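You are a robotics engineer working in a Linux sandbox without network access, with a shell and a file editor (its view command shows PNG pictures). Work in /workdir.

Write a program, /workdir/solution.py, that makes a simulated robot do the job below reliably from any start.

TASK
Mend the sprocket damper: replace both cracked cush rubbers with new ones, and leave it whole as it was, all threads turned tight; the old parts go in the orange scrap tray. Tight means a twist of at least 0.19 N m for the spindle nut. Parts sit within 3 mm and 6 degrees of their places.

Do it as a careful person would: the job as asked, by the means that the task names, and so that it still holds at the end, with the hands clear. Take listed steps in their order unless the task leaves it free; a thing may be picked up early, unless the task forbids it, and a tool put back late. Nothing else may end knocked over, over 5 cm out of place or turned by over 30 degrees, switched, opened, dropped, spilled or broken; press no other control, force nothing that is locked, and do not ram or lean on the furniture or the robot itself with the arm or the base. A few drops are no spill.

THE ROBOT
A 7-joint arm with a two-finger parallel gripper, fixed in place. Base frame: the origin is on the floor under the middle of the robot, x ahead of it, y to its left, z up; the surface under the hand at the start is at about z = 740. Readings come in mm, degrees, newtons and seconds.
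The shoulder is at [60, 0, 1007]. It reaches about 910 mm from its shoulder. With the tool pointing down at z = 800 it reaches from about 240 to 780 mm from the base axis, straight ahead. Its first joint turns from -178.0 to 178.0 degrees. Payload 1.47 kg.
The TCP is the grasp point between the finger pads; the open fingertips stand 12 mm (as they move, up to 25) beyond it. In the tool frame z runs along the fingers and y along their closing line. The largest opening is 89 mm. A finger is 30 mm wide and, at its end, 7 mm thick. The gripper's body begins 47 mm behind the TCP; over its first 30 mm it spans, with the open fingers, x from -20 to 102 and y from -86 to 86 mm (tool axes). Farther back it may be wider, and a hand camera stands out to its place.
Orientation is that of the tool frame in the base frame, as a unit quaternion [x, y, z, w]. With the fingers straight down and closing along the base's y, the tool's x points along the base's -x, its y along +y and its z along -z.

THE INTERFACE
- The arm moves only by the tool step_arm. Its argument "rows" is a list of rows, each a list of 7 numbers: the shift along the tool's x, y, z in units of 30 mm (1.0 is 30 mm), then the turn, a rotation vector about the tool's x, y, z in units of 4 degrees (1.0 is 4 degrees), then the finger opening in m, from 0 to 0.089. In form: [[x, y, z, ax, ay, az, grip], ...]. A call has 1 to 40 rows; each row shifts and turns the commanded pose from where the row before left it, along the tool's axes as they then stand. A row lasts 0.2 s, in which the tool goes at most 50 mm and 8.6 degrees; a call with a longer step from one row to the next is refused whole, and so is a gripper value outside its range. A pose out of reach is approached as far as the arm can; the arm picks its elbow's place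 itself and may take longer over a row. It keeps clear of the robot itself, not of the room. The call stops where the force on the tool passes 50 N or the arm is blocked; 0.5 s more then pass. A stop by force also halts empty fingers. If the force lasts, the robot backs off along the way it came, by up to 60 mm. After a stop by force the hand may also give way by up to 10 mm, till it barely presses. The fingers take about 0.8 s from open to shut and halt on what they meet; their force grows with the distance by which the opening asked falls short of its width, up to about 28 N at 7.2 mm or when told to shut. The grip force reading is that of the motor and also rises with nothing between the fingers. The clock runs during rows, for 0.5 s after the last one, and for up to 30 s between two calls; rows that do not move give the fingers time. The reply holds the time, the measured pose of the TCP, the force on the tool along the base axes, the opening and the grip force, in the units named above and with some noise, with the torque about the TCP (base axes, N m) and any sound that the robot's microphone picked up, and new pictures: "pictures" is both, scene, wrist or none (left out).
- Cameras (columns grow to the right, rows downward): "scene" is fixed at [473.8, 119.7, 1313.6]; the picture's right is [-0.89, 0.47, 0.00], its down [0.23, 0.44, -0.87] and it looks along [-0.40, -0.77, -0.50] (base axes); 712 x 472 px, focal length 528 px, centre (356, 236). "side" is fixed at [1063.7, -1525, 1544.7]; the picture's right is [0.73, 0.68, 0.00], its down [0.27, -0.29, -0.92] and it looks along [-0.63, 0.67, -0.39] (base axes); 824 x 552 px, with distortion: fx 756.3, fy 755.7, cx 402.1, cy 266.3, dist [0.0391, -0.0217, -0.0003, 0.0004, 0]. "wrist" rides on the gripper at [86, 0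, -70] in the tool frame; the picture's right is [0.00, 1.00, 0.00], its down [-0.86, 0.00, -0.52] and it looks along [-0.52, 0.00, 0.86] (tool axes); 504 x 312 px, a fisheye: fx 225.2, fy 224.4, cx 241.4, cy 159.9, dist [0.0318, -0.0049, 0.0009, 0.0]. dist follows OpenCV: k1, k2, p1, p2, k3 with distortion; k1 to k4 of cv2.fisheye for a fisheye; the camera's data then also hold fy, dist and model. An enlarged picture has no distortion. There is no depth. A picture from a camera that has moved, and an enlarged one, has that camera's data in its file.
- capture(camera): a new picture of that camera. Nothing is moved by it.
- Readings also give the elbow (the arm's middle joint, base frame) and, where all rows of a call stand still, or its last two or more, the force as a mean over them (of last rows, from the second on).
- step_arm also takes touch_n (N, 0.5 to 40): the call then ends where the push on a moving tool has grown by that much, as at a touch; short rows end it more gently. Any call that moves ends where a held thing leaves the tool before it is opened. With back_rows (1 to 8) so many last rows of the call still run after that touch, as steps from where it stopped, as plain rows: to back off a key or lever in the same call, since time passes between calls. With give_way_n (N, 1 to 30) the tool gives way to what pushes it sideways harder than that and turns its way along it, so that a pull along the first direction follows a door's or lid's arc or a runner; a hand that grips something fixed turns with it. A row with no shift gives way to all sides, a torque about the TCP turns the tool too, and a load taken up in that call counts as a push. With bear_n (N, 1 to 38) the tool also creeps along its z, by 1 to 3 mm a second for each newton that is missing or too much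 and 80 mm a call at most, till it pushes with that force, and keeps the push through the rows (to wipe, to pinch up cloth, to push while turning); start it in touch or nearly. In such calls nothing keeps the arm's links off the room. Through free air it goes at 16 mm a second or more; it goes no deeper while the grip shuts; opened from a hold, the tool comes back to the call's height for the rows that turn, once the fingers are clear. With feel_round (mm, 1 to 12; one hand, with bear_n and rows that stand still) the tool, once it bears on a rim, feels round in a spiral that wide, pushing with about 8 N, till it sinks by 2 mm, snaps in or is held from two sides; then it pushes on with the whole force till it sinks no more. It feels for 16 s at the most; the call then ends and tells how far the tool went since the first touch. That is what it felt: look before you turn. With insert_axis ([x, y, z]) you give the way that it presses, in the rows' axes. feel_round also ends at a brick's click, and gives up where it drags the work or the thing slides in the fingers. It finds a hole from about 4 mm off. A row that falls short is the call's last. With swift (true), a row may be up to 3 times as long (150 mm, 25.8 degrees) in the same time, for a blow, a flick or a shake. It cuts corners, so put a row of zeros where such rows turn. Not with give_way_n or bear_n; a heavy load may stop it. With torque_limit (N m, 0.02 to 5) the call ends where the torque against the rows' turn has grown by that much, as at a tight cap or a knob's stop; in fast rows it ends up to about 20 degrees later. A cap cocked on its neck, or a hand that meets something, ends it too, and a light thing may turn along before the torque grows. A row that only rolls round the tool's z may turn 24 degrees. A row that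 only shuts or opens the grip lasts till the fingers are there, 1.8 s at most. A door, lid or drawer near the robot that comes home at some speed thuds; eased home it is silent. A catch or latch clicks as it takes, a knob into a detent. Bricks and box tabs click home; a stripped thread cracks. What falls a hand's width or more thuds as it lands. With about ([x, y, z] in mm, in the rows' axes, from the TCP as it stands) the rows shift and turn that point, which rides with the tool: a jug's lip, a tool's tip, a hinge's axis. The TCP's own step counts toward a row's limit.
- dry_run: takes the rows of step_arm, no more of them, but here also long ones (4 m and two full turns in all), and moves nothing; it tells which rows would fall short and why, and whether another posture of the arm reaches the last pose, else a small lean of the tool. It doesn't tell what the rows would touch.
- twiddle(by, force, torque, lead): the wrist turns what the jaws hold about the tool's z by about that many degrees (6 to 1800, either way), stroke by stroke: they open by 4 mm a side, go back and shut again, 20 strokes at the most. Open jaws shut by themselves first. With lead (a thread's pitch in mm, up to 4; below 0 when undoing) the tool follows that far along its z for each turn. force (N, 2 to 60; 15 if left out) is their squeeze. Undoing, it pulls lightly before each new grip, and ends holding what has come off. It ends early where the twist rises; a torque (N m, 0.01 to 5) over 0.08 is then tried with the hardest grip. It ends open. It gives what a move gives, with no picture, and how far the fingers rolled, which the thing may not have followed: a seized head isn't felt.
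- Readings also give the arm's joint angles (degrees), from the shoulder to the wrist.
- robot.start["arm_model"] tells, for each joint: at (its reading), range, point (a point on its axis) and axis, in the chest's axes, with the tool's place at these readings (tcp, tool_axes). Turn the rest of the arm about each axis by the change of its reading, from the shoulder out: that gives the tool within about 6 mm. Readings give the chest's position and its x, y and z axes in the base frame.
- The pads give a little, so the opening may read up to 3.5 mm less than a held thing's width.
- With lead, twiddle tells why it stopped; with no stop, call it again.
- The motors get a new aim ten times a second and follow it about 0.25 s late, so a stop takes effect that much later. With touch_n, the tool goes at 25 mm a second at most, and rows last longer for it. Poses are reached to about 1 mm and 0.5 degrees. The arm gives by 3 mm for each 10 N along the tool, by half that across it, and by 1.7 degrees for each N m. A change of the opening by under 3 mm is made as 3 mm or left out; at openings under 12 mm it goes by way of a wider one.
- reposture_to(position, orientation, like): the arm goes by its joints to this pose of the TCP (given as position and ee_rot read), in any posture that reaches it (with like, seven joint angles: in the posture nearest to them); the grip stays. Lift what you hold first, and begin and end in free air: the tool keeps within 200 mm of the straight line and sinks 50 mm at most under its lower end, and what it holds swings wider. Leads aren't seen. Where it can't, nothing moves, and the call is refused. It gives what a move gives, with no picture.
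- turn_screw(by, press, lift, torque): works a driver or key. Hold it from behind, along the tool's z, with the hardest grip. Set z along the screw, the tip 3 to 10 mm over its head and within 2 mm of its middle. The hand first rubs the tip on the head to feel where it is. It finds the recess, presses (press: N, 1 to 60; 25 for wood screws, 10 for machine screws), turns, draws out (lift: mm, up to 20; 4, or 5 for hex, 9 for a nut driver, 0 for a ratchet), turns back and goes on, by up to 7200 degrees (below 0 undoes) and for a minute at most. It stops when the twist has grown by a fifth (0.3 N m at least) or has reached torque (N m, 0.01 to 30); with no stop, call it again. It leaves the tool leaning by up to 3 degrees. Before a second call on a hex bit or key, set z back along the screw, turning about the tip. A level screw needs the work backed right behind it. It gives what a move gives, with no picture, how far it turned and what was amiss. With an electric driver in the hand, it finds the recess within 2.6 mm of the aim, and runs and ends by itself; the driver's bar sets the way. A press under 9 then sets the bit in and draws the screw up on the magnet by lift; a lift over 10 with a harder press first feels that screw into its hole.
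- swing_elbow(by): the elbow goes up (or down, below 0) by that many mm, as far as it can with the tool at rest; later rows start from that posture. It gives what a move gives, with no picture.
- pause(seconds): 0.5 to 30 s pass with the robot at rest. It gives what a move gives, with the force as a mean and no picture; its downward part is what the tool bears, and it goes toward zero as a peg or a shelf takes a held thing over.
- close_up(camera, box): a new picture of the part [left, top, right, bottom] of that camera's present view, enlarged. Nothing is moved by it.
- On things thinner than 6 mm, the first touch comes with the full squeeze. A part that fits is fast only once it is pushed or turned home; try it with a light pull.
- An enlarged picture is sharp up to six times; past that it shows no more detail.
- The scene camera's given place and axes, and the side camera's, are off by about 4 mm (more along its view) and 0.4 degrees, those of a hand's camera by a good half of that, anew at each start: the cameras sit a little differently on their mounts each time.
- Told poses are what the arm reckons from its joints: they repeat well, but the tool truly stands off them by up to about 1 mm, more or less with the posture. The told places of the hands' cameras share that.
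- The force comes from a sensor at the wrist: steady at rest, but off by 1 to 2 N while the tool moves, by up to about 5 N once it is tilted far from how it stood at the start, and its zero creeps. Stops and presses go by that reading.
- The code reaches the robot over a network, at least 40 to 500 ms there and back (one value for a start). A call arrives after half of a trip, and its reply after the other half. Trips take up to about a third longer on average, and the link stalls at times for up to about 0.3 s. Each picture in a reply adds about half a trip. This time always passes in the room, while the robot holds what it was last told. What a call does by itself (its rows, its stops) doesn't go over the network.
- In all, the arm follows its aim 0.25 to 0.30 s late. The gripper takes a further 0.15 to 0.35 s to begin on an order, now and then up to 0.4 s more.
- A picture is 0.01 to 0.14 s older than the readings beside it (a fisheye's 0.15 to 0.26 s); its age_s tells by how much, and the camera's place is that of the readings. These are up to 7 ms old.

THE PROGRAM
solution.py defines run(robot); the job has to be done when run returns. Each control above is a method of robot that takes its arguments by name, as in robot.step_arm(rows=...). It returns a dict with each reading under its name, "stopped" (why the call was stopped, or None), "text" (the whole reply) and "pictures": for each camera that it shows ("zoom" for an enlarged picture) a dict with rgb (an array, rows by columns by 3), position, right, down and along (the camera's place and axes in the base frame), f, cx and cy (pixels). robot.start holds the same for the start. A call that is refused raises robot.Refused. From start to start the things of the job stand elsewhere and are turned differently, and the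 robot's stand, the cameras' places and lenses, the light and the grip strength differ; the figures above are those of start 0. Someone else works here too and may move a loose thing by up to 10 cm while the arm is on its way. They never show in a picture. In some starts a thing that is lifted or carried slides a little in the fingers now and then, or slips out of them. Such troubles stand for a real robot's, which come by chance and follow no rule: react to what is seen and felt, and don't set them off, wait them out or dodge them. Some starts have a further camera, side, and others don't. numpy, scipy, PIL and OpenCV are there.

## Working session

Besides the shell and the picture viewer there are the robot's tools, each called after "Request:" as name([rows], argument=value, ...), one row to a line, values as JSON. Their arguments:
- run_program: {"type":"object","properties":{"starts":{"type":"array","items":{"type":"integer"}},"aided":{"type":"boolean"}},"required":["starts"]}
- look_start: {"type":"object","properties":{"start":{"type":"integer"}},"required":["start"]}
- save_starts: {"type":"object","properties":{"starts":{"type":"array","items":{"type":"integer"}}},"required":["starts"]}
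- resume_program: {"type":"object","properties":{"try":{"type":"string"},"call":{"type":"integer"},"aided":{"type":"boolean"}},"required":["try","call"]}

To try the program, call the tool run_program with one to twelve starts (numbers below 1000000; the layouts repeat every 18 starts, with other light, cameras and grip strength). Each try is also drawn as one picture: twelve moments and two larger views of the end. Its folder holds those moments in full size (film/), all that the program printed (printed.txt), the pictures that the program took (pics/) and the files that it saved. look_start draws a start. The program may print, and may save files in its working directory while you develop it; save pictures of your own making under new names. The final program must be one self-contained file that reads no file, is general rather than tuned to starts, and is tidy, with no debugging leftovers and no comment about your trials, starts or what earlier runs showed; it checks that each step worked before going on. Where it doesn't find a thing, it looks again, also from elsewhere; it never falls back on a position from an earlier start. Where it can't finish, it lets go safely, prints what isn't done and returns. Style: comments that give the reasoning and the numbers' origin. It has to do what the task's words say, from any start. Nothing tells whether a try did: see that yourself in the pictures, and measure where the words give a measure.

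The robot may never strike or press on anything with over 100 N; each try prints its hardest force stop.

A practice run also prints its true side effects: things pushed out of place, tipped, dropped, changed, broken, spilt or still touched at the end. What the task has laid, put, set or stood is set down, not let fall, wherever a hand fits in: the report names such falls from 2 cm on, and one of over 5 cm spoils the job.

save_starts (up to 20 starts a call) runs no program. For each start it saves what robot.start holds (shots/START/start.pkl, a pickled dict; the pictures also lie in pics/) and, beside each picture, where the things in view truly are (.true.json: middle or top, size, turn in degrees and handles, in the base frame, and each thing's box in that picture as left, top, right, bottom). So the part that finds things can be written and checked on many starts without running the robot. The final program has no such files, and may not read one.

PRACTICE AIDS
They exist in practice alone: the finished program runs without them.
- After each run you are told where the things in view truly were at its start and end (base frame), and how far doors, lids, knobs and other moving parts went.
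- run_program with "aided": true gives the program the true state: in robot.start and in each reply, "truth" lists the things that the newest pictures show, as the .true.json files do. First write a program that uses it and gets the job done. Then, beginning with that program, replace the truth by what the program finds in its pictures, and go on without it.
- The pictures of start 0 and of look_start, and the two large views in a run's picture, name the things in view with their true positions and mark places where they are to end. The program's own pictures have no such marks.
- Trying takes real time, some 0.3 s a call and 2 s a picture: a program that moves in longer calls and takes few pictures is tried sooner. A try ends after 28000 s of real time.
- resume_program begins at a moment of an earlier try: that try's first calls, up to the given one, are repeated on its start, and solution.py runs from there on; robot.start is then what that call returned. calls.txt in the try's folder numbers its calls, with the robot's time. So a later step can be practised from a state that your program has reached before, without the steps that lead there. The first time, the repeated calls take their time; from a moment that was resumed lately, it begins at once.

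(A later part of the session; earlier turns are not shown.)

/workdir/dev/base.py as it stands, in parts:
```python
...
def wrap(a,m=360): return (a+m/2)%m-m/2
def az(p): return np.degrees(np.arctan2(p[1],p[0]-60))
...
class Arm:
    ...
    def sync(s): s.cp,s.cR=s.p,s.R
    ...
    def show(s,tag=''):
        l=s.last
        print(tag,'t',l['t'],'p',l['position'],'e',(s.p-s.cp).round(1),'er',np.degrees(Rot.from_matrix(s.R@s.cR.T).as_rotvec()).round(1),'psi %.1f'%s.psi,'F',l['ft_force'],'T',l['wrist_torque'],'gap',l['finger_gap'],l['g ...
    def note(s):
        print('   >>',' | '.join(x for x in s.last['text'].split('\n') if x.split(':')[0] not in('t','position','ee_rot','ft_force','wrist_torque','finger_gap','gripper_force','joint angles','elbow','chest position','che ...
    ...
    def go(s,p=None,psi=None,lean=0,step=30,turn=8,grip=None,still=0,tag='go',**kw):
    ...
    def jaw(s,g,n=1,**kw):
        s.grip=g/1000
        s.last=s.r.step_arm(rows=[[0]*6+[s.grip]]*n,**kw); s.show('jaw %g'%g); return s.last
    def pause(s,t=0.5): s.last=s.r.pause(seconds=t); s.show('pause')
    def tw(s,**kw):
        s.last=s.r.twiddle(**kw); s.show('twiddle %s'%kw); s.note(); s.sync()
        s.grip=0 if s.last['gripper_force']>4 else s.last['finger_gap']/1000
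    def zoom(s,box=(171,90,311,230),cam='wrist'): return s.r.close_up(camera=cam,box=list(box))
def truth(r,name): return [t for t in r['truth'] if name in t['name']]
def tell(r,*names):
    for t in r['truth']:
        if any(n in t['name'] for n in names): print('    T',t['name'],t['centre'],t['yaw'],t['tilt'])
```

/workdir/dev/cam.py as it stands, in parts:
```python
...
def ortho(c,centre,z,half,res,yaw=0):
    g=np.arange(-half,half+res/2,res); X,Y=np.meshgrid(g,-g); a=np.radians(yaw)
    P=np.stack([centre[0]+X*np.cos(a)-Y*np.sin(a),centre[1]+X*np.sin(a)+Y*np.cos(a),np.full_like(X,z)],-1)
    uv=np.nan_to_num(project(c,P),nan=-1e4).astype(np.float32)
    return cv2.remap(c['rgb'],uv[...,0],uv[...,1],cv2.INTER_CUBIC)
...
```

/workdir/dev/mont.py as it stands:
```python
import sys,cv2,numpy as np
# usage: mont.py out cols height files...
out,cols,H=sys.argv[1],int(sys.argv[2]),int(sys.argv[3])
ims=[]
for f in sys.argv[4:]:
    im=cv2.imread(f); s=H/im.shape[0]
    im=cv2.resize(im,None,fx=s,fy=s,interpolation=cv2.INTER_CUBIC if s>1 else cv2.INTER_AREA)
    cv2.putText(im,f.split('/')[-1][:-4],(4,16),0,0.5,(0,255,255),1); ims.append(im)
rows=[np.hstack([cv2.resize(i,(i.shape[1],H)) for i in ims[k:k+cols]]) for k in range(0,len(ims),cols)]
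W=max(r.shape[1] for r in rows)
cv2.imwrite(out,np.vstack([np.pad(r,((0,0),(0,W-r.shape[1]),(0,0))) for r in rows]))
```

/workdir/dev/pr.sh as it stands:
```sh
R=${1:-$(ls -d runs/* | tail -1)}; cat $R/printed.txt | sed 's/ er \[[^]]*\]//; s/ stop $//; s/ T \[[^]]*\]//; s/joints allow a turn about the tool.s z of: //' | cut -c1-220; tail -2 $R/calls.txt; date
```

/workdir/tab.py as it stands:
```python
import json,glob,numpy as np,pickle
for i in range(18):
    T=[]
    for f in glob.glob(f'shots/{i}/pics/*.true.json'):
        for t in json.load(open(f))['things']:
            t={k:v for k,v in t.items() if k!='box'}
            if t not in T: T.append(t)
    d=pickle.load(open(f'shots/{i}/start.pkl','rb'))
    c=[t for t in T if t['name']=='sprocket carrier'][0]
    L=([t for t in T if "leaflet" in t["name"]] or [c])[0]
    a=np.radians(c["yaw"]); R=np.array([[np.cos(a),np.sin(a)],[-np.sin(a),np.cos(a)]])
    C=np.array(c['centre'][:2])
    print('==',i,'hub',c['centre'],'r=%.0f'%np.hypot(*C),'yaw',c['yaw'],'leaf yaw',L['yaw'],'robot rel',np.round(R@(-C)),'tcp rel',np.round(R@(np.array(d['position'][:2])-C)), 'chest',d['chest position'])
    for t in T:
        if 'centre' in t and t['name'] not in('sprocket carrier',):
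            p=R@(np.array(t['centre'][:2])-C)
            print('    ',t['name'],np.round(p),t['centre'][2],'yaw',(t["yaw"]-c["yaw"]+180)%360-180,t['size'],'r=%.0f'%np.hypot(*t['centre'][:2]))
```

View /workdir/start0/pics/000_scene.png

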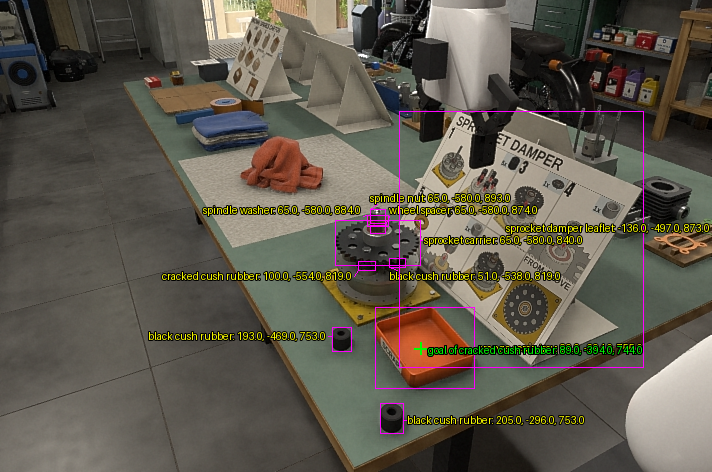

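```bash
cd /workdir && ls runs/013_start19 runs/013_start19/pics && python tab.py 2>/dev/null | head -40; python -c "
import json
d=json.load(open('shots/0/pics/000_scene.true.json'))
for t in d['things']: print(t)
"
```

```text
runs/013_start19:
calls.txt
film
film.png
pics
printed.txt
solution.py
survey.pkl

runs/013_start19/pics:
000_scene.json
000_scene.png
000_side.json
000_side.png
000_wrist.json
000_wrist.png
002_wrist.json
002_wrist.png
003_zoom.json
003_zoom.png
004_zoom.json
004_zoom.png
005_wrist.json
005_wrist.png
007_zoom.json
007_zoom.png
008_zoom.json
008_zoom.png
009_wrist.json
009_wrist.png
010_zoom.json
010_zoom.png
011_zoom.json
011_zoom.png
012_wrist.json
012_wrist.png
014_zoom.json
014_zoom.png
015_zoom.json
015_zoom.png
== 0 hub [65.0, -580.0, 840.0] r=584 yaw 90.0 leaf yaw 90.0 robot rel [580.  65.] tcp rel [229. -29.] chest [0.1, 0.1, 1007.2]
     black cush rubber [ 111. -128.] 753.0 yaw -179.0 [30.0, 30.0, 26.0] r=507
     black cush rubber [-26. -35.] 819.0 yaw 0.0 [30.0, 30.0, 26.0] r=614
     black cush rubber [ 284. -140.] 753.0 yaw -160.0 [30.0, 30.0, 26.0] r=360
     black cush rubber [42. 14.] 819.0 yaw 0.0 [30.0, 30.0, 26.0] r=540
     wheel spacer [0. 0.] 874.0 yaw 0.0 [26.0, 25.0, 16.0] r=584
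     spindle washer [0. 0.] 884.0 yaw 0.0 [36.0, 34.0, 4.0] r=584
     spindle nut [0. 0.] 893.0 yaw 0.0 [24.0, 28.0, 15.0] r=584
     cracked cush rubber [-42.  14.] 819.0 yaw 0.0 [30.0, 30.0, 26.0] r=624
     cracked cush rubber [ 26. -35.] 819.0 yaw 0.0 [30.0, 30.0, 26.0] r=563
     orange scrap tray [186. -24.] 755.0 yaw -4.0 [130.0, 110.0, 30.0] r=404
     sprocket damper leaflet [ 83. 201.] 873.0 yaw 0.0 [420.0, 193.0, 265.0] r=515
== 1 hub [480.0, -435.0, 840.0] r=648 yaw 180.0 leaf yaw 179.0 robot rel [ 480. -435.] tcp rel [300.  33.] chest [0.1, 0.1, 1007.1]
     black cush rubber [206. -92.] 753.0 yaw -95.0 [30.0, 30.0, 26.0] r=439
     black cush rubber [-26. -36.] 819.0 yaw 0.0 [30.0, 30.0, 26.0] r=644
     black cush rubber [  18. -146.] 753.0 yaw -170.0 [30.0, 30.0, 26.0] r=545
     black cush rubber [42. 14.] 819.0 yaw 0.0 [30.0, 30.0, 26.0] r=627
     wheel spacer [0. 0.] 874.0 yaw 0.0 [26.0, 25.0, 16.0] r=648
     spindle washer [0. 0.] 884.0 yaw 0.0 [36.0, 34.0, 4.0] r=648
     spindle nut [0. 0.] 893.0 yaw 0.0 [24.0, 28.0, 15.0] r=648
     cracked cush rubber [ 26. -36.] 819.0 yaw 0.0 [30.0, 30.0, 26.0] r=604
     orange scrap tray [220.  28.] 755.0 yaw 1.0 [130.0, 110.0, 30.0] r=531
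     sprocket damper leaflet [ 49. 212.] 873.0 yaw -1.0 [420.0, 193.0, 265.0] r=777
== 2 hub [463.0, 293.0, 840.0] r=548 yaw -45.0 leaf yaw -47.0 robot rel [-120. -535.] tcp rel [-87. -39.] chest [0.0, -0.0, 1007.1]
     black cush rubber [ 143. -202.] 753.0 yaw 118.0 [30.0, 30.0, 26.0] r=424
     black cush rubber [-25. -35.] 819.0 yaw 0.0 [30.0, 30.0, 26.0] r=508
     black cush rubber [  80. -156.] 753.0 yaw -148.0 [30.0, 30.0, 26.0] r=428
     black cush rubber [42. 13.] 819.0 yaw 0.0 [30.0, 30.0, 26.0] r=571
     wheel spacer [0. 0.] 874.0 yaw 0.0 [26.0, 25.0, 16.0] r=548
     spindle washer [0. 0.] 884.0 yaw 0.0 [36.0, 34.0, 4.0] r=548
     spindle nut [0. 0.] 893.0 yaw 0.0 [24.0, 28.0, 15.0] r=548
     cracked cush rubber [ 25. -35.] 819.0 yaw 0.0 [30.0, 30.0, 26.0] r=520
     sprocket damper leaflet [-11. 202.] 873.0 yaw -2.0 [420.0, 193.0, 265.0] r=744
     orange scrap tray [190. -49.] 755.0 yaw -3.0 [130.0, 110.0, 30.0] r=576
== 3 hub [492.0, -329.0, 840.0] r=592 yaw 135.0 leaf yaw 135.0 robot rel [581. 115.] tcp rel [317. -66.] chest [0.1, -0.1, 1007.1]
     black cush rubber [ 249. -130.] 753.0 yaw -177.0 [30.0, 30.0, 26.0] r=413
     black cush rubber [-25. -35.] 819.0 yaw 0.0 [30.0, 30.0, 26.0] r=624
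     black cush rubber [ 122. -122.] 753.0 yaw 89.0 [30.0, 30.0, 26.0] r=516
     black cush rubber [42. 14.] 819.0 yaw 0.0 [30.0, 30.0, 26.0] r=548
     wheel spacer [0. 0.] 874.0 yaw 0.0 [26.0, 25.0, 16.0] r=592
{'name': 'black cush rubber', 'centre': [193.0, -469.0, 753.0], 'size': [30.0, 30.0, 26.0], 'yaw': -89.0, 'tilt': 0, 'foot_top_z': [740.0, 766.0], 'box': [332, 327, 351, 351]}
{'name': 'black cush rubber', 'centre': [100.0, -606.0, 819.0], 'size': [30.0, 30.0, 26.0], 'yaw': 90.0, 'tilt': 0, 'foot_top_z': [806.0, 832.0]}
{'name': 'black cush rubber', 'centre': [205.0, -296.0, 753.0], 'size': [30.0, 30.0, 26.0], 'yaw': -70.0, 'tilt': 0, 'foot_top_z': [740.0, 766.0], 'box': [380, 403, 403, 433]}
{'name': 'black cush rubber', 'centre': [51.0, -538.0, 819.0], 'size': [30.0, 30.0, 26.0], 'yaw': 90.0, 'tilt': 0, 'foot_top_z': [806.0, 832.0], 'box': [389, 258, 405, 267]}
{'name': 'sprocket carrier', 'centre': [65.0, -580.0, 840.0], 'size': [147.0, 140.0, 52.0], 'yaw': 90.0, 'tilt': 0, 'foot_top_z': [814.0, 866.0], 'box': [335, 220, 420, 265]}
{'name': 'wheel spacer', 'centre': [65.0, -580.0, 874.0], 'size': [26.0, 25.0, 16.0], 'yaw': 90.0, 'tilt': 0, 'foot_top_z': [866.0, 882.0], 'box': [370, 225, 385, 233]}
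{'name': 'spindle washer', 'centre': [65.0, -580.0, 884.0], 'size': [36.0, 34.0, 4.0], 'yaw': 90.0, 'tilt': 0, 'foot_top_z': [882.0, 886.0], 'box': [367, 215, 388, 226]}
{'name': 'spindle nut', 'centre': [65.0, -580.0, 893.0], 'size': [24.0, 28.0, 15.0], 'yaw': 90.0, 'tilt': 0, 'foot_top_z': [886.0, 901.0], 'box': [370, 209, 385, 223]}
{'name': 'cracked cush rubber', 'centre': [51.0, -622.0, 819.0], 'size': [30.0, 30.0, 26.0], 'yaw': 90.0, 'tilt': 0, 'foot_top_z': [806.0, 832.0]}
{'name': 'cracked cush rubber', 'centre': [100.0, -554.0, 819.0], 'size': [30.0, 30.0, 26.0], 'yaw': 90.0, 'tilt': 0, 'foot_top_z': [806.0, 832.0], 'box': [358, 261, 375, 270]}
{'name': 'w scrap', 'top': [89.0, -394.0, 744.0], 'size': [124.0, 104.0], 'yaw': 86.0}
{'name': 'orange scrap tray', 'centre': [89.0, -394.0, 755.0], 'size': [130.0, 110.0, 30.0], 'yaw': 86.0, 'tilt': 0, 'foot_top_z': [740.0, 770.0], 'box': [375, 307, 474, 388]}
{'name': 'sprocket damper leaflet', 'centre': [-136.0, -497.0, 873.0], 'size': [420.0, 193.0, 265.0], 'yaw': 90.0, 'tilt': 0, 'foot_top_z': [740.0, 1005.0], 'box': [399, 111, 643, 367]}
```

```bash
cd /workdir && R=runs/013_start19/pics; python dev/mont.py pics/m.png 3 420 $R/002_wrist.png $R/003_zoom.png $R/004_zoom.png $R/005_wrist.png $R/007_zoom.png $R/008_zoom.png; ls runs/007_start0/pics runs/008_start0/pics runs/011_start0/pics | grep png | tr '\n' ' '
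```

```text
049_zoom.png 050_wrist.png 055_zoom.png 059_wrist.png 060_zoom.png 063_zoom.png 068_zoom.png 070_wrist.png 071_zoom.png 074_zoom.png 078_wrist.png 079_zoom.png 083_zoom.png 087_zoom.png 089_wrist.png 090_zoom.png 093_zoom.png 098_wrist.png 099_zoom.png 102_zoom.png 106_zoom.png 109_wrist.png 110_scene.png 110_wrist.png 112_wrist.png 113_zoom.png 114_zoom.png 115_zoom.png 118_zoom.png 122_wrist.png 123_zoom.png 125_scene.png 125_wrist.png 126_zoom.png 128_zoom.png 129_zoom.png 130_zoom.png 134_zoom.png 138_zoom.png 139_zoom.png 145_zoom.png 146_wrist.png 152_wrist.png 157_zoom.png 161_zoom.png 162_zoom.png 167_zoom.png 168_wrist.png 175_wrist.png 179_zoom.png 183_zoom.png 185_zoom.png 189_zoom.png 196_wrist.png 200_zoom.png 205_zoom.png 207_zoom.png 210_zoom.png 218_wrist.png 225_zoom.png 229_wrist.png 234_wrist.png 237_wrist.png 244_zoom.png 245_wrist.png 253_wrist.png 260_zoom.png 261_wrist.png 268_wrist.png 276_zoom.png 277_wrist.png 282_wrist.png 283_zoom.png 240_wrist.png 253_wrist.png 264_wrist.png 267_wrist.png 277_wrist.png 280_wrist.png 290_wrist.png 293_wrist.png 303_wrist.png 304_zoom.png 
```

View /workdir/pics/m.png

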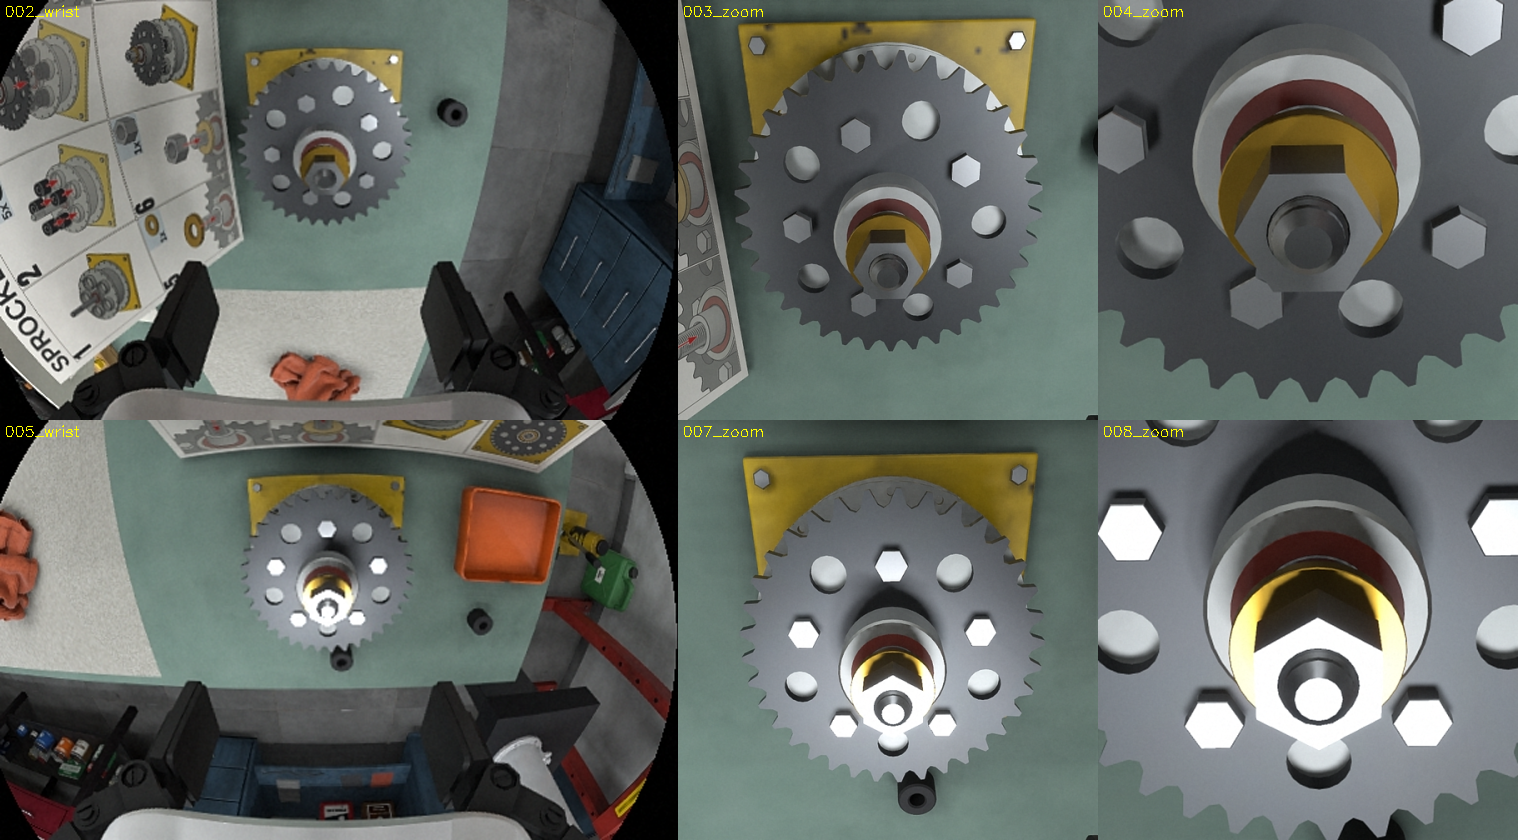

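```bash
cd /workdir && R=runs/007_start0/pics; python dev/mont.py pics/m.png 6 250 $(ls $R/*zoom.png | head -30)
```

```text
(no output)
```

View /workdir/pics/m.png

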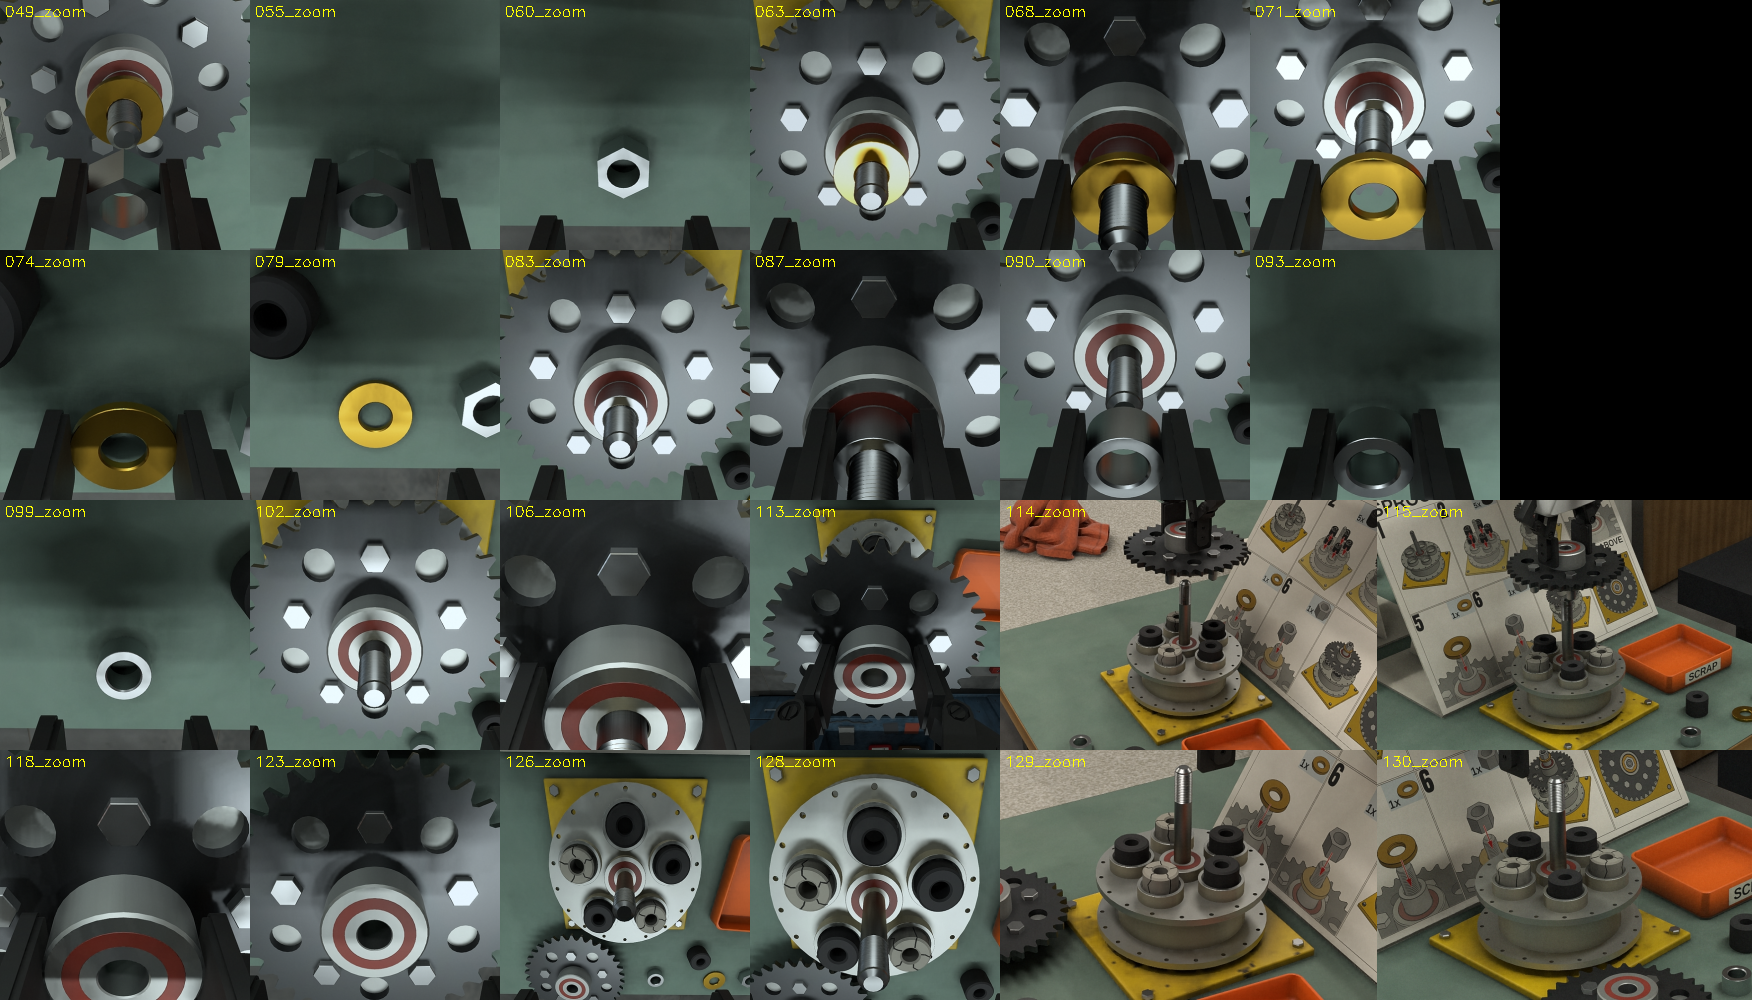

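```bash
cd /workdir && cat > dev/g1.py <<'EOF'
import sys; sys.path.insert(0,'dev')
from cam import *
st,out=pickle.load(open('runs/013_start19/survey.pkl','rb'))
print([k for k in out[0][1]['pictures']['zoom']], {k:v for k,v in out[0][1]['pictures']['zoom'].items() if k!='rgb'})
print({k:v for k,v in out[0][0]['pictures']['wrist'].items() if k!='rgb'})
print([k for k in out[0][1]])
c=[t for t in st['truth'] if 'carrier' in t['name']][0]; print(c)
ims=[]
for r,z,z2 in out[:3]:
    ims.append(ortho(z['pictures']['zoom'],c['centre'],846,90,0.3,c['yaw']))
cv2.imwrite('pics/m.png',np.hstack(ims)[...,::-1])
EOF
python dev/g1.py
```

```text
['position', 'right', 'down', 'along', 'f', 'cx', 'cy', 'age_s', 'rgb'] {'position': array([ 397.6, -435.5, 1080.6]), 'right': array([ 0.0165,  0.9999, -0.0024]), 'down': array([ 0.8562, -0.0128,  0.5164]), 'along': array([ 0.5164, -0.0106, -0.8563]), 'f': 613.1, 'cx': 251.8, 'cy': 399.2, 'age_s': 0.233}
{'position': array([ 397.6, -435.5, 1080.6]), 'right': array([ 0.0165,  0.9999, -0.0023]), 'down': array([ 0.8562, -0.0128,  0.5164]), 'along': array([ 0.5163, -0.0106, -0.8563]), 'f': 225.2, 'cx': 241.4, 'cy': 159.9, 'fy': 224.4, 'dist': array([ 0.0318, -0.0049,  0.0009,  0.    ]), 'model': 'fisheye', 'age_s': 0.24}
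['stopped', 'text', '2.72 times; it has an f, cx and cy of its own', 'truth', 'pictures']
{'name': 'sprocket carrier', 'centre': [480.0, -435.0, 840.0], 'size': [147.0, 140.0, 52.0], 'yaw': 180.0, 'tilt': 0, 'foot_top_z': [814.0, 866.0]}
```

View /workdir/pics/m.png

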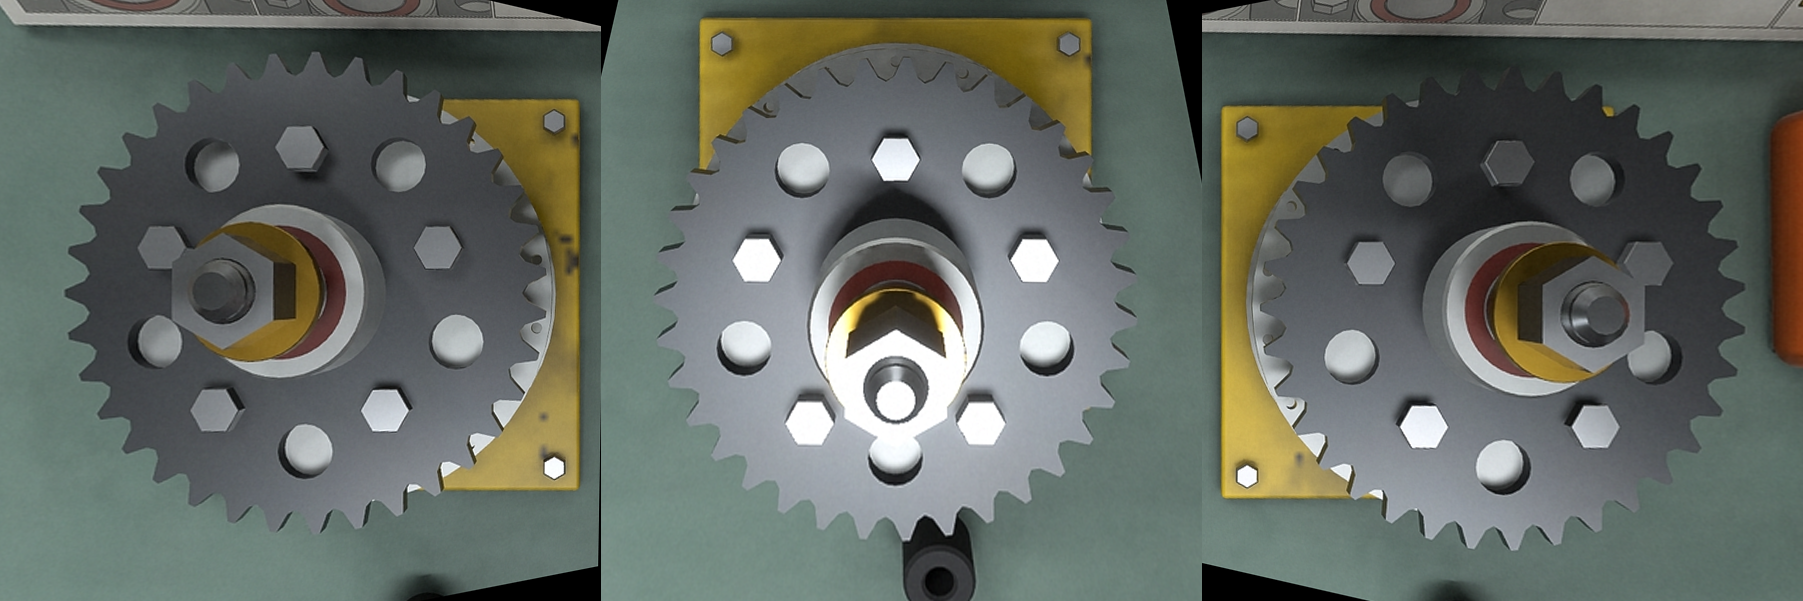

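```bash
cd /workdir && cat > dev/e10.py <<'EOF'
def run(robot):
    a=Arm(robot)
    t=truth(robot.start,'carrier')[0]; c=np.array(t['centre']); yaw=t['yaw']
    A=az(c)
    psi=min((yaw+90+60*k for k in range(6)),key=lambda p:abs(wrap(p-A)))
    a.go([c[0],c[1],1000],psi,grip=40)
    a.go([c[0],c[1],930],psi); a.go([c[0],c[1],913],psi,step=8,still=1)
    a.jaw(0)
    for k in range(8):
        a.tw(by=-720,lead=-1.5,torque=0.6)
        if a.last['stopped']: break
    a.go(a.p+[0,0,30],step=8,pictures='wrist')
    psi=a.psi+77
    if abs(a.last['joint angles'][6]-77)>170: psi=a.psi-77
    a.go([c[0]+1,c[1],938],psi,still=1)
    a.zoom()
    a.go(still=9,bear_n=8,feel_round=2); a.note()
    a.zoom()
    for k in range(8):
        a.tw(by=720,lead=1.5,torque=0.28)
        a.zoom()
        if a.last['stopped']: break
    a.go(a.p+[0,0,60],step=8,grip=40,pictures='both'); tell(a.last,'nut')
EOF
cat dev/base.py dev/e10.py > solution.py
```

```text
(no output)
```

Request:
run_program(starts=[0], aided=true)

```text
start 0: the program ran to its end; ended at 395 s after 22 calls; force stops 0; side effects: none; picture: runs/014_start0/film.png
truly, at the start (base frame, mm): black cush rubber middle [193.0, -469.0, 753.0], turned -89.0 degrees; black cush rubber middle [100.0, -606.0, 819.0], turned 90.0 degrees; black cush rubber middle [205.0, -296.0, 753.0], turned -70.0 degrees; black cush rubber middle [51.0, -538.0, 819.0], turned 90.0 degrees; sprocket carrier middle [65.0, -580.0, 840.0], turned 90.0 degrees; wheel spacer middle [65.0, -580.0, 874.0], turned 90.0 degrees; spindle washer middle [65.0, -580.0, 884.0], turned 90.0 degrees; spindle nut middle [65.0, -580.0, 893.0], turned 90.0 degrees; cracked cush rubber middle [51.0, -622.0, 819.0], turned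 90.0 degrees; cracked cush rubber middle [100.0, -554.0, 819.0], turned 90.0 degrees; w scrap top [89.0, -394.0, 744.0], turned 86.0 degrees; orange scrap tray middle [89.0, -394.0, 755.0], turned 86.0 degrees; sprocket damper leaflet middle [-136.0, -497.0, 873.0], turned 90.0 degrees
truly, at the end (base frame, mm): black cush rubber middle [193.0, -469.0, 753.0], turned -89.0 degrees; black cush rubber middle [100.0, -606.0, 819.0], turned 90.0 degrees; black cush rubber middle [205.0, -296.0, 753.0], turned -70.0 degrees; black cush rubber middle [51.0, -538.0, 819.0], turned 90.0 degrees; sprocket carrier middle [65.0, -580.0, 840.0], turned 90.0 degrees; wheel spacer middle [65.0, -580.0, 874.0], turned 90.0 degrees; spindle washer middle [65.0, -580.0, 884.0], turned 90.0 degrees; spindle nut middle [65.0, -580.0, 893.0], turned 124.0 degrees; cracked cush rubber middle [51.0, -622.0, 819.0], turned 90.0 degrees; cracked cush rubber middle [100.0, -554.0, 819.0], turned 90.0 degrees; w scrap top [89.0, -394.0, 744.0], turned 86.0 degrees; sprocket damper leaflet middle [-136.0, -497.0, 873.0], turned 90.0 degrees; orange scrap tray middle [89.0, -394.0, 755.0], turned 86.0 degrees
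 [ 0.2 -0.1  0.8] psi -59.0 F [0.0, 0.3, 0.4] T [-0.05, 0.0, -0.01] gap 36.4 0.1 q7 -39.7 stop 
   >> mean force: [-0.03, 0.27, 0.3] | fingers rolled: -720.0 | strokes: 6
twiddle {'by': -720, 'lead': -1.5, 'torque': 0.6} t 212.5 p [65.2, -579.0, 929.5] e [0.1 0.7 5.6] er [ -1.2  -0.3 120.2] psi 61.2 F [0.1, 0.0, -0.3] T [-0.02, 0.0, 0.0] gap 24.0 27.3 q7 -154.3 stop it has come off its thread and is still 
   >> fingers rolled: -120.0 | strokes: 2 | stopped: it has come off its thread and is still held
go t 213.9 p [65.4, -578.8, 959.1] e [ 0.2  0.2 -0.4] er [-0.1 -0.1  0. ] psi 61.2 F [0.1, 0.1, 0.0] T [-0.03, 0.01, 0.0] gap 24.0 27.8 q7 -153.6 stop 
go t 216.7 p [65.8, -579.3, 937.8] e [-0.2  0.7 -0.2] er [0.1 0.1 0.2] psi -15.6 F [0.2, 0.3, 0.0] T [-0.06, 0.02, 0.0] gap 24.0 28.0 q7 -80.0 stop 
go t 234.8 p [65.2, -579.3, 923.1] e [0. 0. 0.] er [0. 0. 0.] psi -16.1 F [1.8, -9.9, 5.3] T [-0.03, -0.07, -0.02] gap 24.0 28.0 q7 -79.7 stop 
   >> mean force: [0.45, 0.56, 7.07] | joints allow a turn about the tool's z of: [280.0, -100.0] | the tool went since the first touch: [0.1, 0.3, -0.8]
twiddle {'by': 720, 'lead': 1.5, 'torque': 0.28} t 276.9 p [65.1, -579.8, 920.2] e [-0.1 -0.5 -2.9] er [ -1.   -0.4 180. ] psi 163.9 F [0.0, 0.3, 0.5] T [-0.06, 0.0, 0.0] gap 37.2 0.0 q7 89.8 stop 
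   >> mean force: [-0.05, 0.34, -0.01] | fingers rolled: 720.0 | strokes: 5
twiddle {'by': 720, 'lead': 1.5, 'torque': 0.28} t 329.2 p [64.5, -579.7, 917.8] e [-0.6  0.1 -2.4] er [-0.3  0.  -0.1] psi 163.8 F [0.0, 0.3, 0.4] T [-0.06, -0.01, 0.01] gap 37.2 0.2 q7 90.3 stop 
   >> mean force: [-0.04, 0.57, 0.36] | fingers rolled: 720.0 | strokes: 5
twiddle {'by': 720, 'lead': 1.5, 'torque': 0.28} t 380.1 p [64.5, -579.5, 914.2] e [ 0.   0.2 -3.6] er [ 0.2 -0.5 -0. ] psi 163.8 F [-0.2, 0.4, 0.5] T [-0.07, -0.03, 0.0] gap 36.4 0.0 q7 89.9 stop 
   >> mean force: [-0.34, 0.29, 0.38] | fingers rolled: 720.0 | strokes: 5
twiddle {'by': 720, 'lead': 1.5, 'torque': 0.28} t 392.7 p [64.6, -579.4, 914.2] e [0.1 0.1 0. ] er [-0.2  0.1 -9.8] psi 154.0 F [-0.1, 0.4, 0.4] T [-0.07, -0.03, 0.01] gap 37.2 0.0 q7 99.0 stop the twist at the wrist rose to the torqu
   >> mean force: [-0.09, 0.46, 0.43] | fingers rolled: 1.0 | strokes: 2 | stopped: the twist at the wrist rose to the torque asked for
go t 395.0 p [64.0, -579.6, 974.6] e [-0.6 -0.2  0.4] er [-0.  -0.1 -0.1] psi 153.9 F [-0.1, 0.2, 0.7] T [-0.04, -0.03, 0.0] gap 40.4 0.2 q7 101.7 stop 
    T spindle nut [65.0, -580.0, 893.0] 124.0 0
```

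```bash
cd /workdir && sh dev/pr.sh | head -16; cat runs/014_start0/calls.txt | cut -c1-150; R=runs/014_start0/pics; python dev/mont.py pics/m.png 6 300 $(ls $R/*zoom.png)
```

```text
go t 3.9 p [64.9, -580.2, 999.3] e [-0.1 -0.2 -0.7] psi -60.1 F [0.3, 0.3, -0.4] gap 39.6 0.1 q7 -31.4
go t 5.1 p [65.1, -580.3, 930.0] e [ 0.1 -0.3  0. ] psi -60.1 F [0.3, 0.4, 0.2] gap 39.6 0.1 q7 -31.0
go t 6.5 p [65.1, -579.9, 912.2] e [ 0.1  0.1 -0.8] psi -60.1 F [0.0, 0.2, 0.3] gap 39.6 0.0 q7 -31.1
jaw 0 t 7.8 p [65.2, -579.9, 912.3] e [ 0.2  0.1 -0.7] psi -60.1 F [0.0, 0.2, 0.4] gap 24.0 27.9 q7 -31.1
twiddle {'by': -720, 'lead': -1.5, 'torque': 0.6} t 72.5 p [64.9, -579.3, 917.0] e [-0.1  0.7  4. ] psi -60.3 F [0.0, 0.4, 0.1] gap 36.4 0.0 q7 -36.8
   >> mean force: [-0.05, 0.4, 0.05] | fingers rolled: -720.0 | strokes: 6
twiddle {'by': -720, 'lead': -1.5, 'torque': 0.6} t 138.1 p [65.1, -579.9, 920.2] e [ 0.2 -0.6  3.2] psi -59.7 F [0.1, 0.0, 0.2] gap 36.4 0.0 q7 -38.7
   >> mean force: [0.02, 0.01, 0.11] | fingers rolled: -720.0 | strokes: 6
twiddle {'by': -720, 'lead': -1.5, 'torque': 0.6} t 204.0 p [65.1, -579.7, 923.9] e [0.  0.2 3.7] psi -59.0 F [0.0, 0.3, 0.4] gap 36.4 0.1 q7 -39.7
   >> mean force: [-0.03, 0.27, 0.3] | fingers rolled: -720.0 | strokes: 6
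twiddle {'by': -720, 'lead': -1.5, 'torque': 0.6} t 212.5 p [65.2, -579.0, 929.5] e [0.1 0.7 5.6] psi 61.2 F [0.1, 0.0, -0.3] gap 24.0 27.3 q7 -154.3 stop it has come off its thread and is still 
   >> fingers rolled: -120.0 | strokes: 2 | stopped: it has come off its thread and is still held
go t 213.9 p [65.4, -578.8, 959.1] e [ 0.2  0.2 -0.4] psi 61.2 F [0.1, 0.1, 0.0] gap 24.0 27.8 q7 -153.6
go t 216.7 p [65.8, -579.3, 937.8] e [-0.2  0.7 -0.2] psi -15.6 F [0.2, 0.3, 0.0] gap 24.0 28.0 q7 -80.0
go t 234.8 p [65.2, -579.3, 923.1] e [0. 0. 0.] psi -16.1 F [1.8, -9.9, 5.3] gap 24.0 28.0 q7 -79.7
   >> mean force: [0.45, 0.56, 7.07] | [280.0, -100.0] | the tool went since the first touch: [0.1, 0.3, -0.8]
1 3.9 s step_arm
2 5.1 s step_arm
3 6.5 s step_arm
4 7.8 s step_arm
5 72.5 s twiddle
6 138.1 s twiddle
7 204.0 s twiddle
8 212.5 s twiddle
9 213.9 s step_arm
10 216.7 s step_arm
11 216.8 s close_up
12 234.8 s step_arm
13 234.8 s close_up
14 276.9 s twiddle
15 277.0 s close_up
16 329.2 s twiddle
17 329.2 s close_up
18 380.1 s twiddle
19 380.2 s close_up
20 392.7 s twiddle
21 392.8 s close_up
22 395.0 s step_arm
```

View /workdir/pics/m.png

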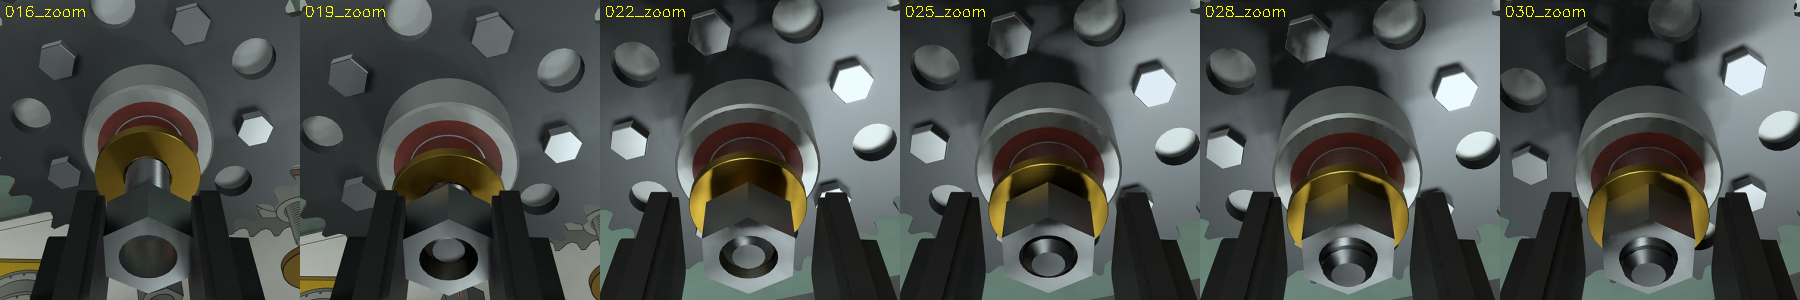

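```bash
cd /workdir && cat > dev/e11.py <<'EOF'
def run(robot):
    a=Arm(robot)
    a.jaw(0); a.pause()
    for k in range(8):
        a.last=robot.step_arm(rows=[[0,0,0,0,0,0.25,0]]+[[0]*7]*2); a.show('roll')
        print('      Tz',a.last['wrist_torque'])
        if abs(a.last['wrist_torque'][2])>0.45: break
    a.sync()
    a.jaw(40); a.go(a.p+[0,0,60],step=8,pictures='both'); tell(a.last,'nut')
EOF
cat dev/base.py dev/e11.py > solution.py
```

```text
(no output)
```

Request:
resume_program(try="014_start0", call=20, aided=true)

```text
start 0: the program ran to its end; ended at 408 s after 12 calls; force stops 0; side effects: none; picture: runs/015_start0/film.png
truly, at the start (base frame, mm): black cush rubber middle [193.0, -469.0, 753.0], turned -89.0 degrees; black cush rubber middle [100.0, -606.0, 819.0], turned 90.0 degrees; black cush rubber middle [205.0, -296.0, 753.0], turned -70.0 degrees; black cush rubber middle [51.0, -538.0, 819.0], turned 90.0 degrees; sprocket carrier middle [65.0, -580.0, 840.0], turned 90.0 degrees; wheel spacer middle [65.0, -580.0, 874.0], turned 90.0 degrees; spindle washer middle [65.0, -580.0, 884.0], turned 90.0 degrees; spindle nut middle [65.0, -580.0, 893.0], turned 90.0 degrees; cracked cush rubber middle [51.0, -622.0, 819.0], turned 90.0 degrees; cracked cush rubber middle [100.0, -554.0, 819.0], turned 90.0 degrees; w scrap top [89.0, -394.0, 744.0], turned 86.0 degrees; orange scrap tray middle [89.0, -394.0, 755.0], turned 86.0 degrees; sprocket damper leaflet middle [-136.0, -497.0, 873.0], turned 90.0 degrees
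truly, at the end (base frame, mm): black cush rubber middle [193.0, -469.0, 753.0], turned -89.0 degrees; black cush rubber middle [100.0, -606.0, 819.0], turned 90.0 degrees; black cush rubber middle [205.0, -296.0, 753.0], turned -70.0 degrees; black cush rubber middle [51.0, -538.0, 819.0], turned 90.0 degrees; sprocket carrier middle [65.0, -580.0, 840.0], turned 90.0 degrees; wheel spacer middle [65.0, -580.0, 874.0], turned 89.0 degrees; spindle washer middle [65.0, -580.0, 884.0], turned 88.0 degrees; spindle nut middle [65.0, -580.0, 893.0], turned 118.0 degrees; cracked cush rubber middle [51.0, -622.0, 819.0], turned 90.0 degrees; cracked cush rubber middle [100.0, -554.0, 819.0], turned 90.0 degrees; w scrap top [89.0, -394.0, 744.0], turned 86.0 degrees; sprocket damper leaflet middle [-136.0, -497.0, 873.0], turned 90.0 degrees; orange scrap tray middle [89.0, -394.0, 755.0], turned 86.0 degrees
jaw 0 t 394.1 p [64.4, -579.3, 914.3] e [0. 0. 0.] er [0. 0. 0.] psi 154.0 F [-0.5, -1.1, 0.4] T [-0.01, -0.08, 0.0] gap 24.0 27.7 q7 99.0 stop 
pause t 395.1 p [64.4, -579.3, 914.3] e [0. 0. 0.] er [-0.  -0.1 -0.1] psi 153.9 F [0.0, -0.5, 0.4] T [0.16, -0.06, 0.04] gap 24.0 28.1 q7 99.1 stop 
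roll t 396.3 p [64.4, -579.3, 914.3] e [0. 0. 0.] er [-0.  -0.1 -0.3] psi 153.7 F [-0.3, -0.2, 0.4] T [0.08, -0.05, 0.23] gap 24.0 28.0 q7 99.3 stop 
      Tz [0.08, -0.05, 0.23]
roll t 397.5 p [64.5, -579.3, 914.3] e [0.1 0.  0. ] er [-0.1  0.  -1.2] psi 152.8 F [-0.6, -1.0, 0.3] T [0.09, -0.17, 0.22] gap 24.0 27.8 q7 100.1 stop 
      Tz [0.09, -0.17, 0.22]
roll t 398.7 p [64.5, -579.3, 914.3] e [0.1 0.  0. ] er [-0.1 -0.1 -2.4] psi 151.6 F [-0.5, -1.9, 0.5] T [0.05, 0.03, 0.24] gap 24.0 27.7 q7 101.1 stop 
      Tz [0.05, 0.03, 0.24]
roll t 399.9 p [64.5, -579.3, 914.2] e [ 0.1  0.  -0.1] er [-0.1 -0.1 -3.4] psi 150.6 F [-0.3, 1.6, 2.0] T [0.11, -0.22, 0.27] gap 24.0 28.2 q7 102.1 stop 
      Tz [0.11, -0.22, 0.27]
roll t 401.1 p [64.5, -579.3, 914.2] e [ 0.1  0.  -0.1] er [-0.1  0.  -4.5] psi 149.5 F [0.6, 1.0, 0.8] T [-0.22, 0.2, 0.29] gap 24.0 28.0 q7 103.1 stop 
      Tz [-0.22, 0.2, 0.29]
roll t 402.2 p [64.5, -579.3, 914.2] e [ 0.1  0.  -0.1] er [ 0.1  0.  -5.2] psi 148.8 F [-0.3, -1.0, 0.6] T [-0.15, 0.22, 0.43] gap 24.0 27.9 q7 103.8 stop 
      Tz [-0.15, 0.22, 0.43]
roll t 403.4 p [64.5, -579.3, 914.2] e [ 0.1  0.  -0.1] er [-0.   0.  -6.3] psi 147.7 F [-0.8, 0.7, 0.9] T [0.13, -0.3, 0.26] gap 24.0 27.7 q7 104.8 stop 
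      Tz [0.13, -0.3, 0.26]
roll t 404.6 p [64.5, -579.3, 914.2] e [ 0.1  0.  -0.1] er [ 0.1  0.1 -7.2] psi 146.8 F [-0.8, 1.0, 1.5] T [0.13, -0.3, 0.33] gap 24.0 27.9 q7 105.8 stop 
      Tz [0.13, -0.3, 0.33]
jaw 40 t 405.8 p [64.5, -579.3, 914.1] e [ 0.   0.  -0.1] er [ 0.   0.  -0.6] psi 146.2 F [-0.2, 0.1, 0.7] T [-0.02, -0.05, 0.0] gap 39.2 0.0 q7 106.3 stop 
go t 408.0 p [63.7, -579.5, 974.0] e [-0.8 -0.2 -0.1] er [ 0.1 -0.1 -0.6] psi 146.2 F [0.3, 0.8, 0.9] T [-0.13, 0.02, 0.0] gap 39.6 0.1 q7 108.8 stop 
    T spindle nut [65.0, -580.0, 893.0] 118.0 0
```

```bash
cd /workdir && cat > dev/e11.py <<'EOF'
def run(robot):
    a=Arm(robot)
    for T in (0.35,0.35,0.45,0.6):
        a.tw(by=180,lead=1.5,torque=T)
        r=robot.capture(camera='wrist'); tell(r,'nut')
        a.jaw(0)
        for k in range(3):
            a.last=robot.step_arm(rows=[[0,0,0,0,0,0.2,0]]+[[0]*7]*2)
            print('      Tz',a.last['wrist_torque'],round(a.psi,1),a.last['finger_gap'])
        a.sync(); a.jaw(38)
        r=robot.capture(camera='wrist'); tell(r,'nut')
    a.go(a.p+[0,0,60],step=8,pictures='both'); tell(a.last,'nut')
EOF
cat dev/base.py dev/e11.py > solution.py
```

```text
(no output)
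```

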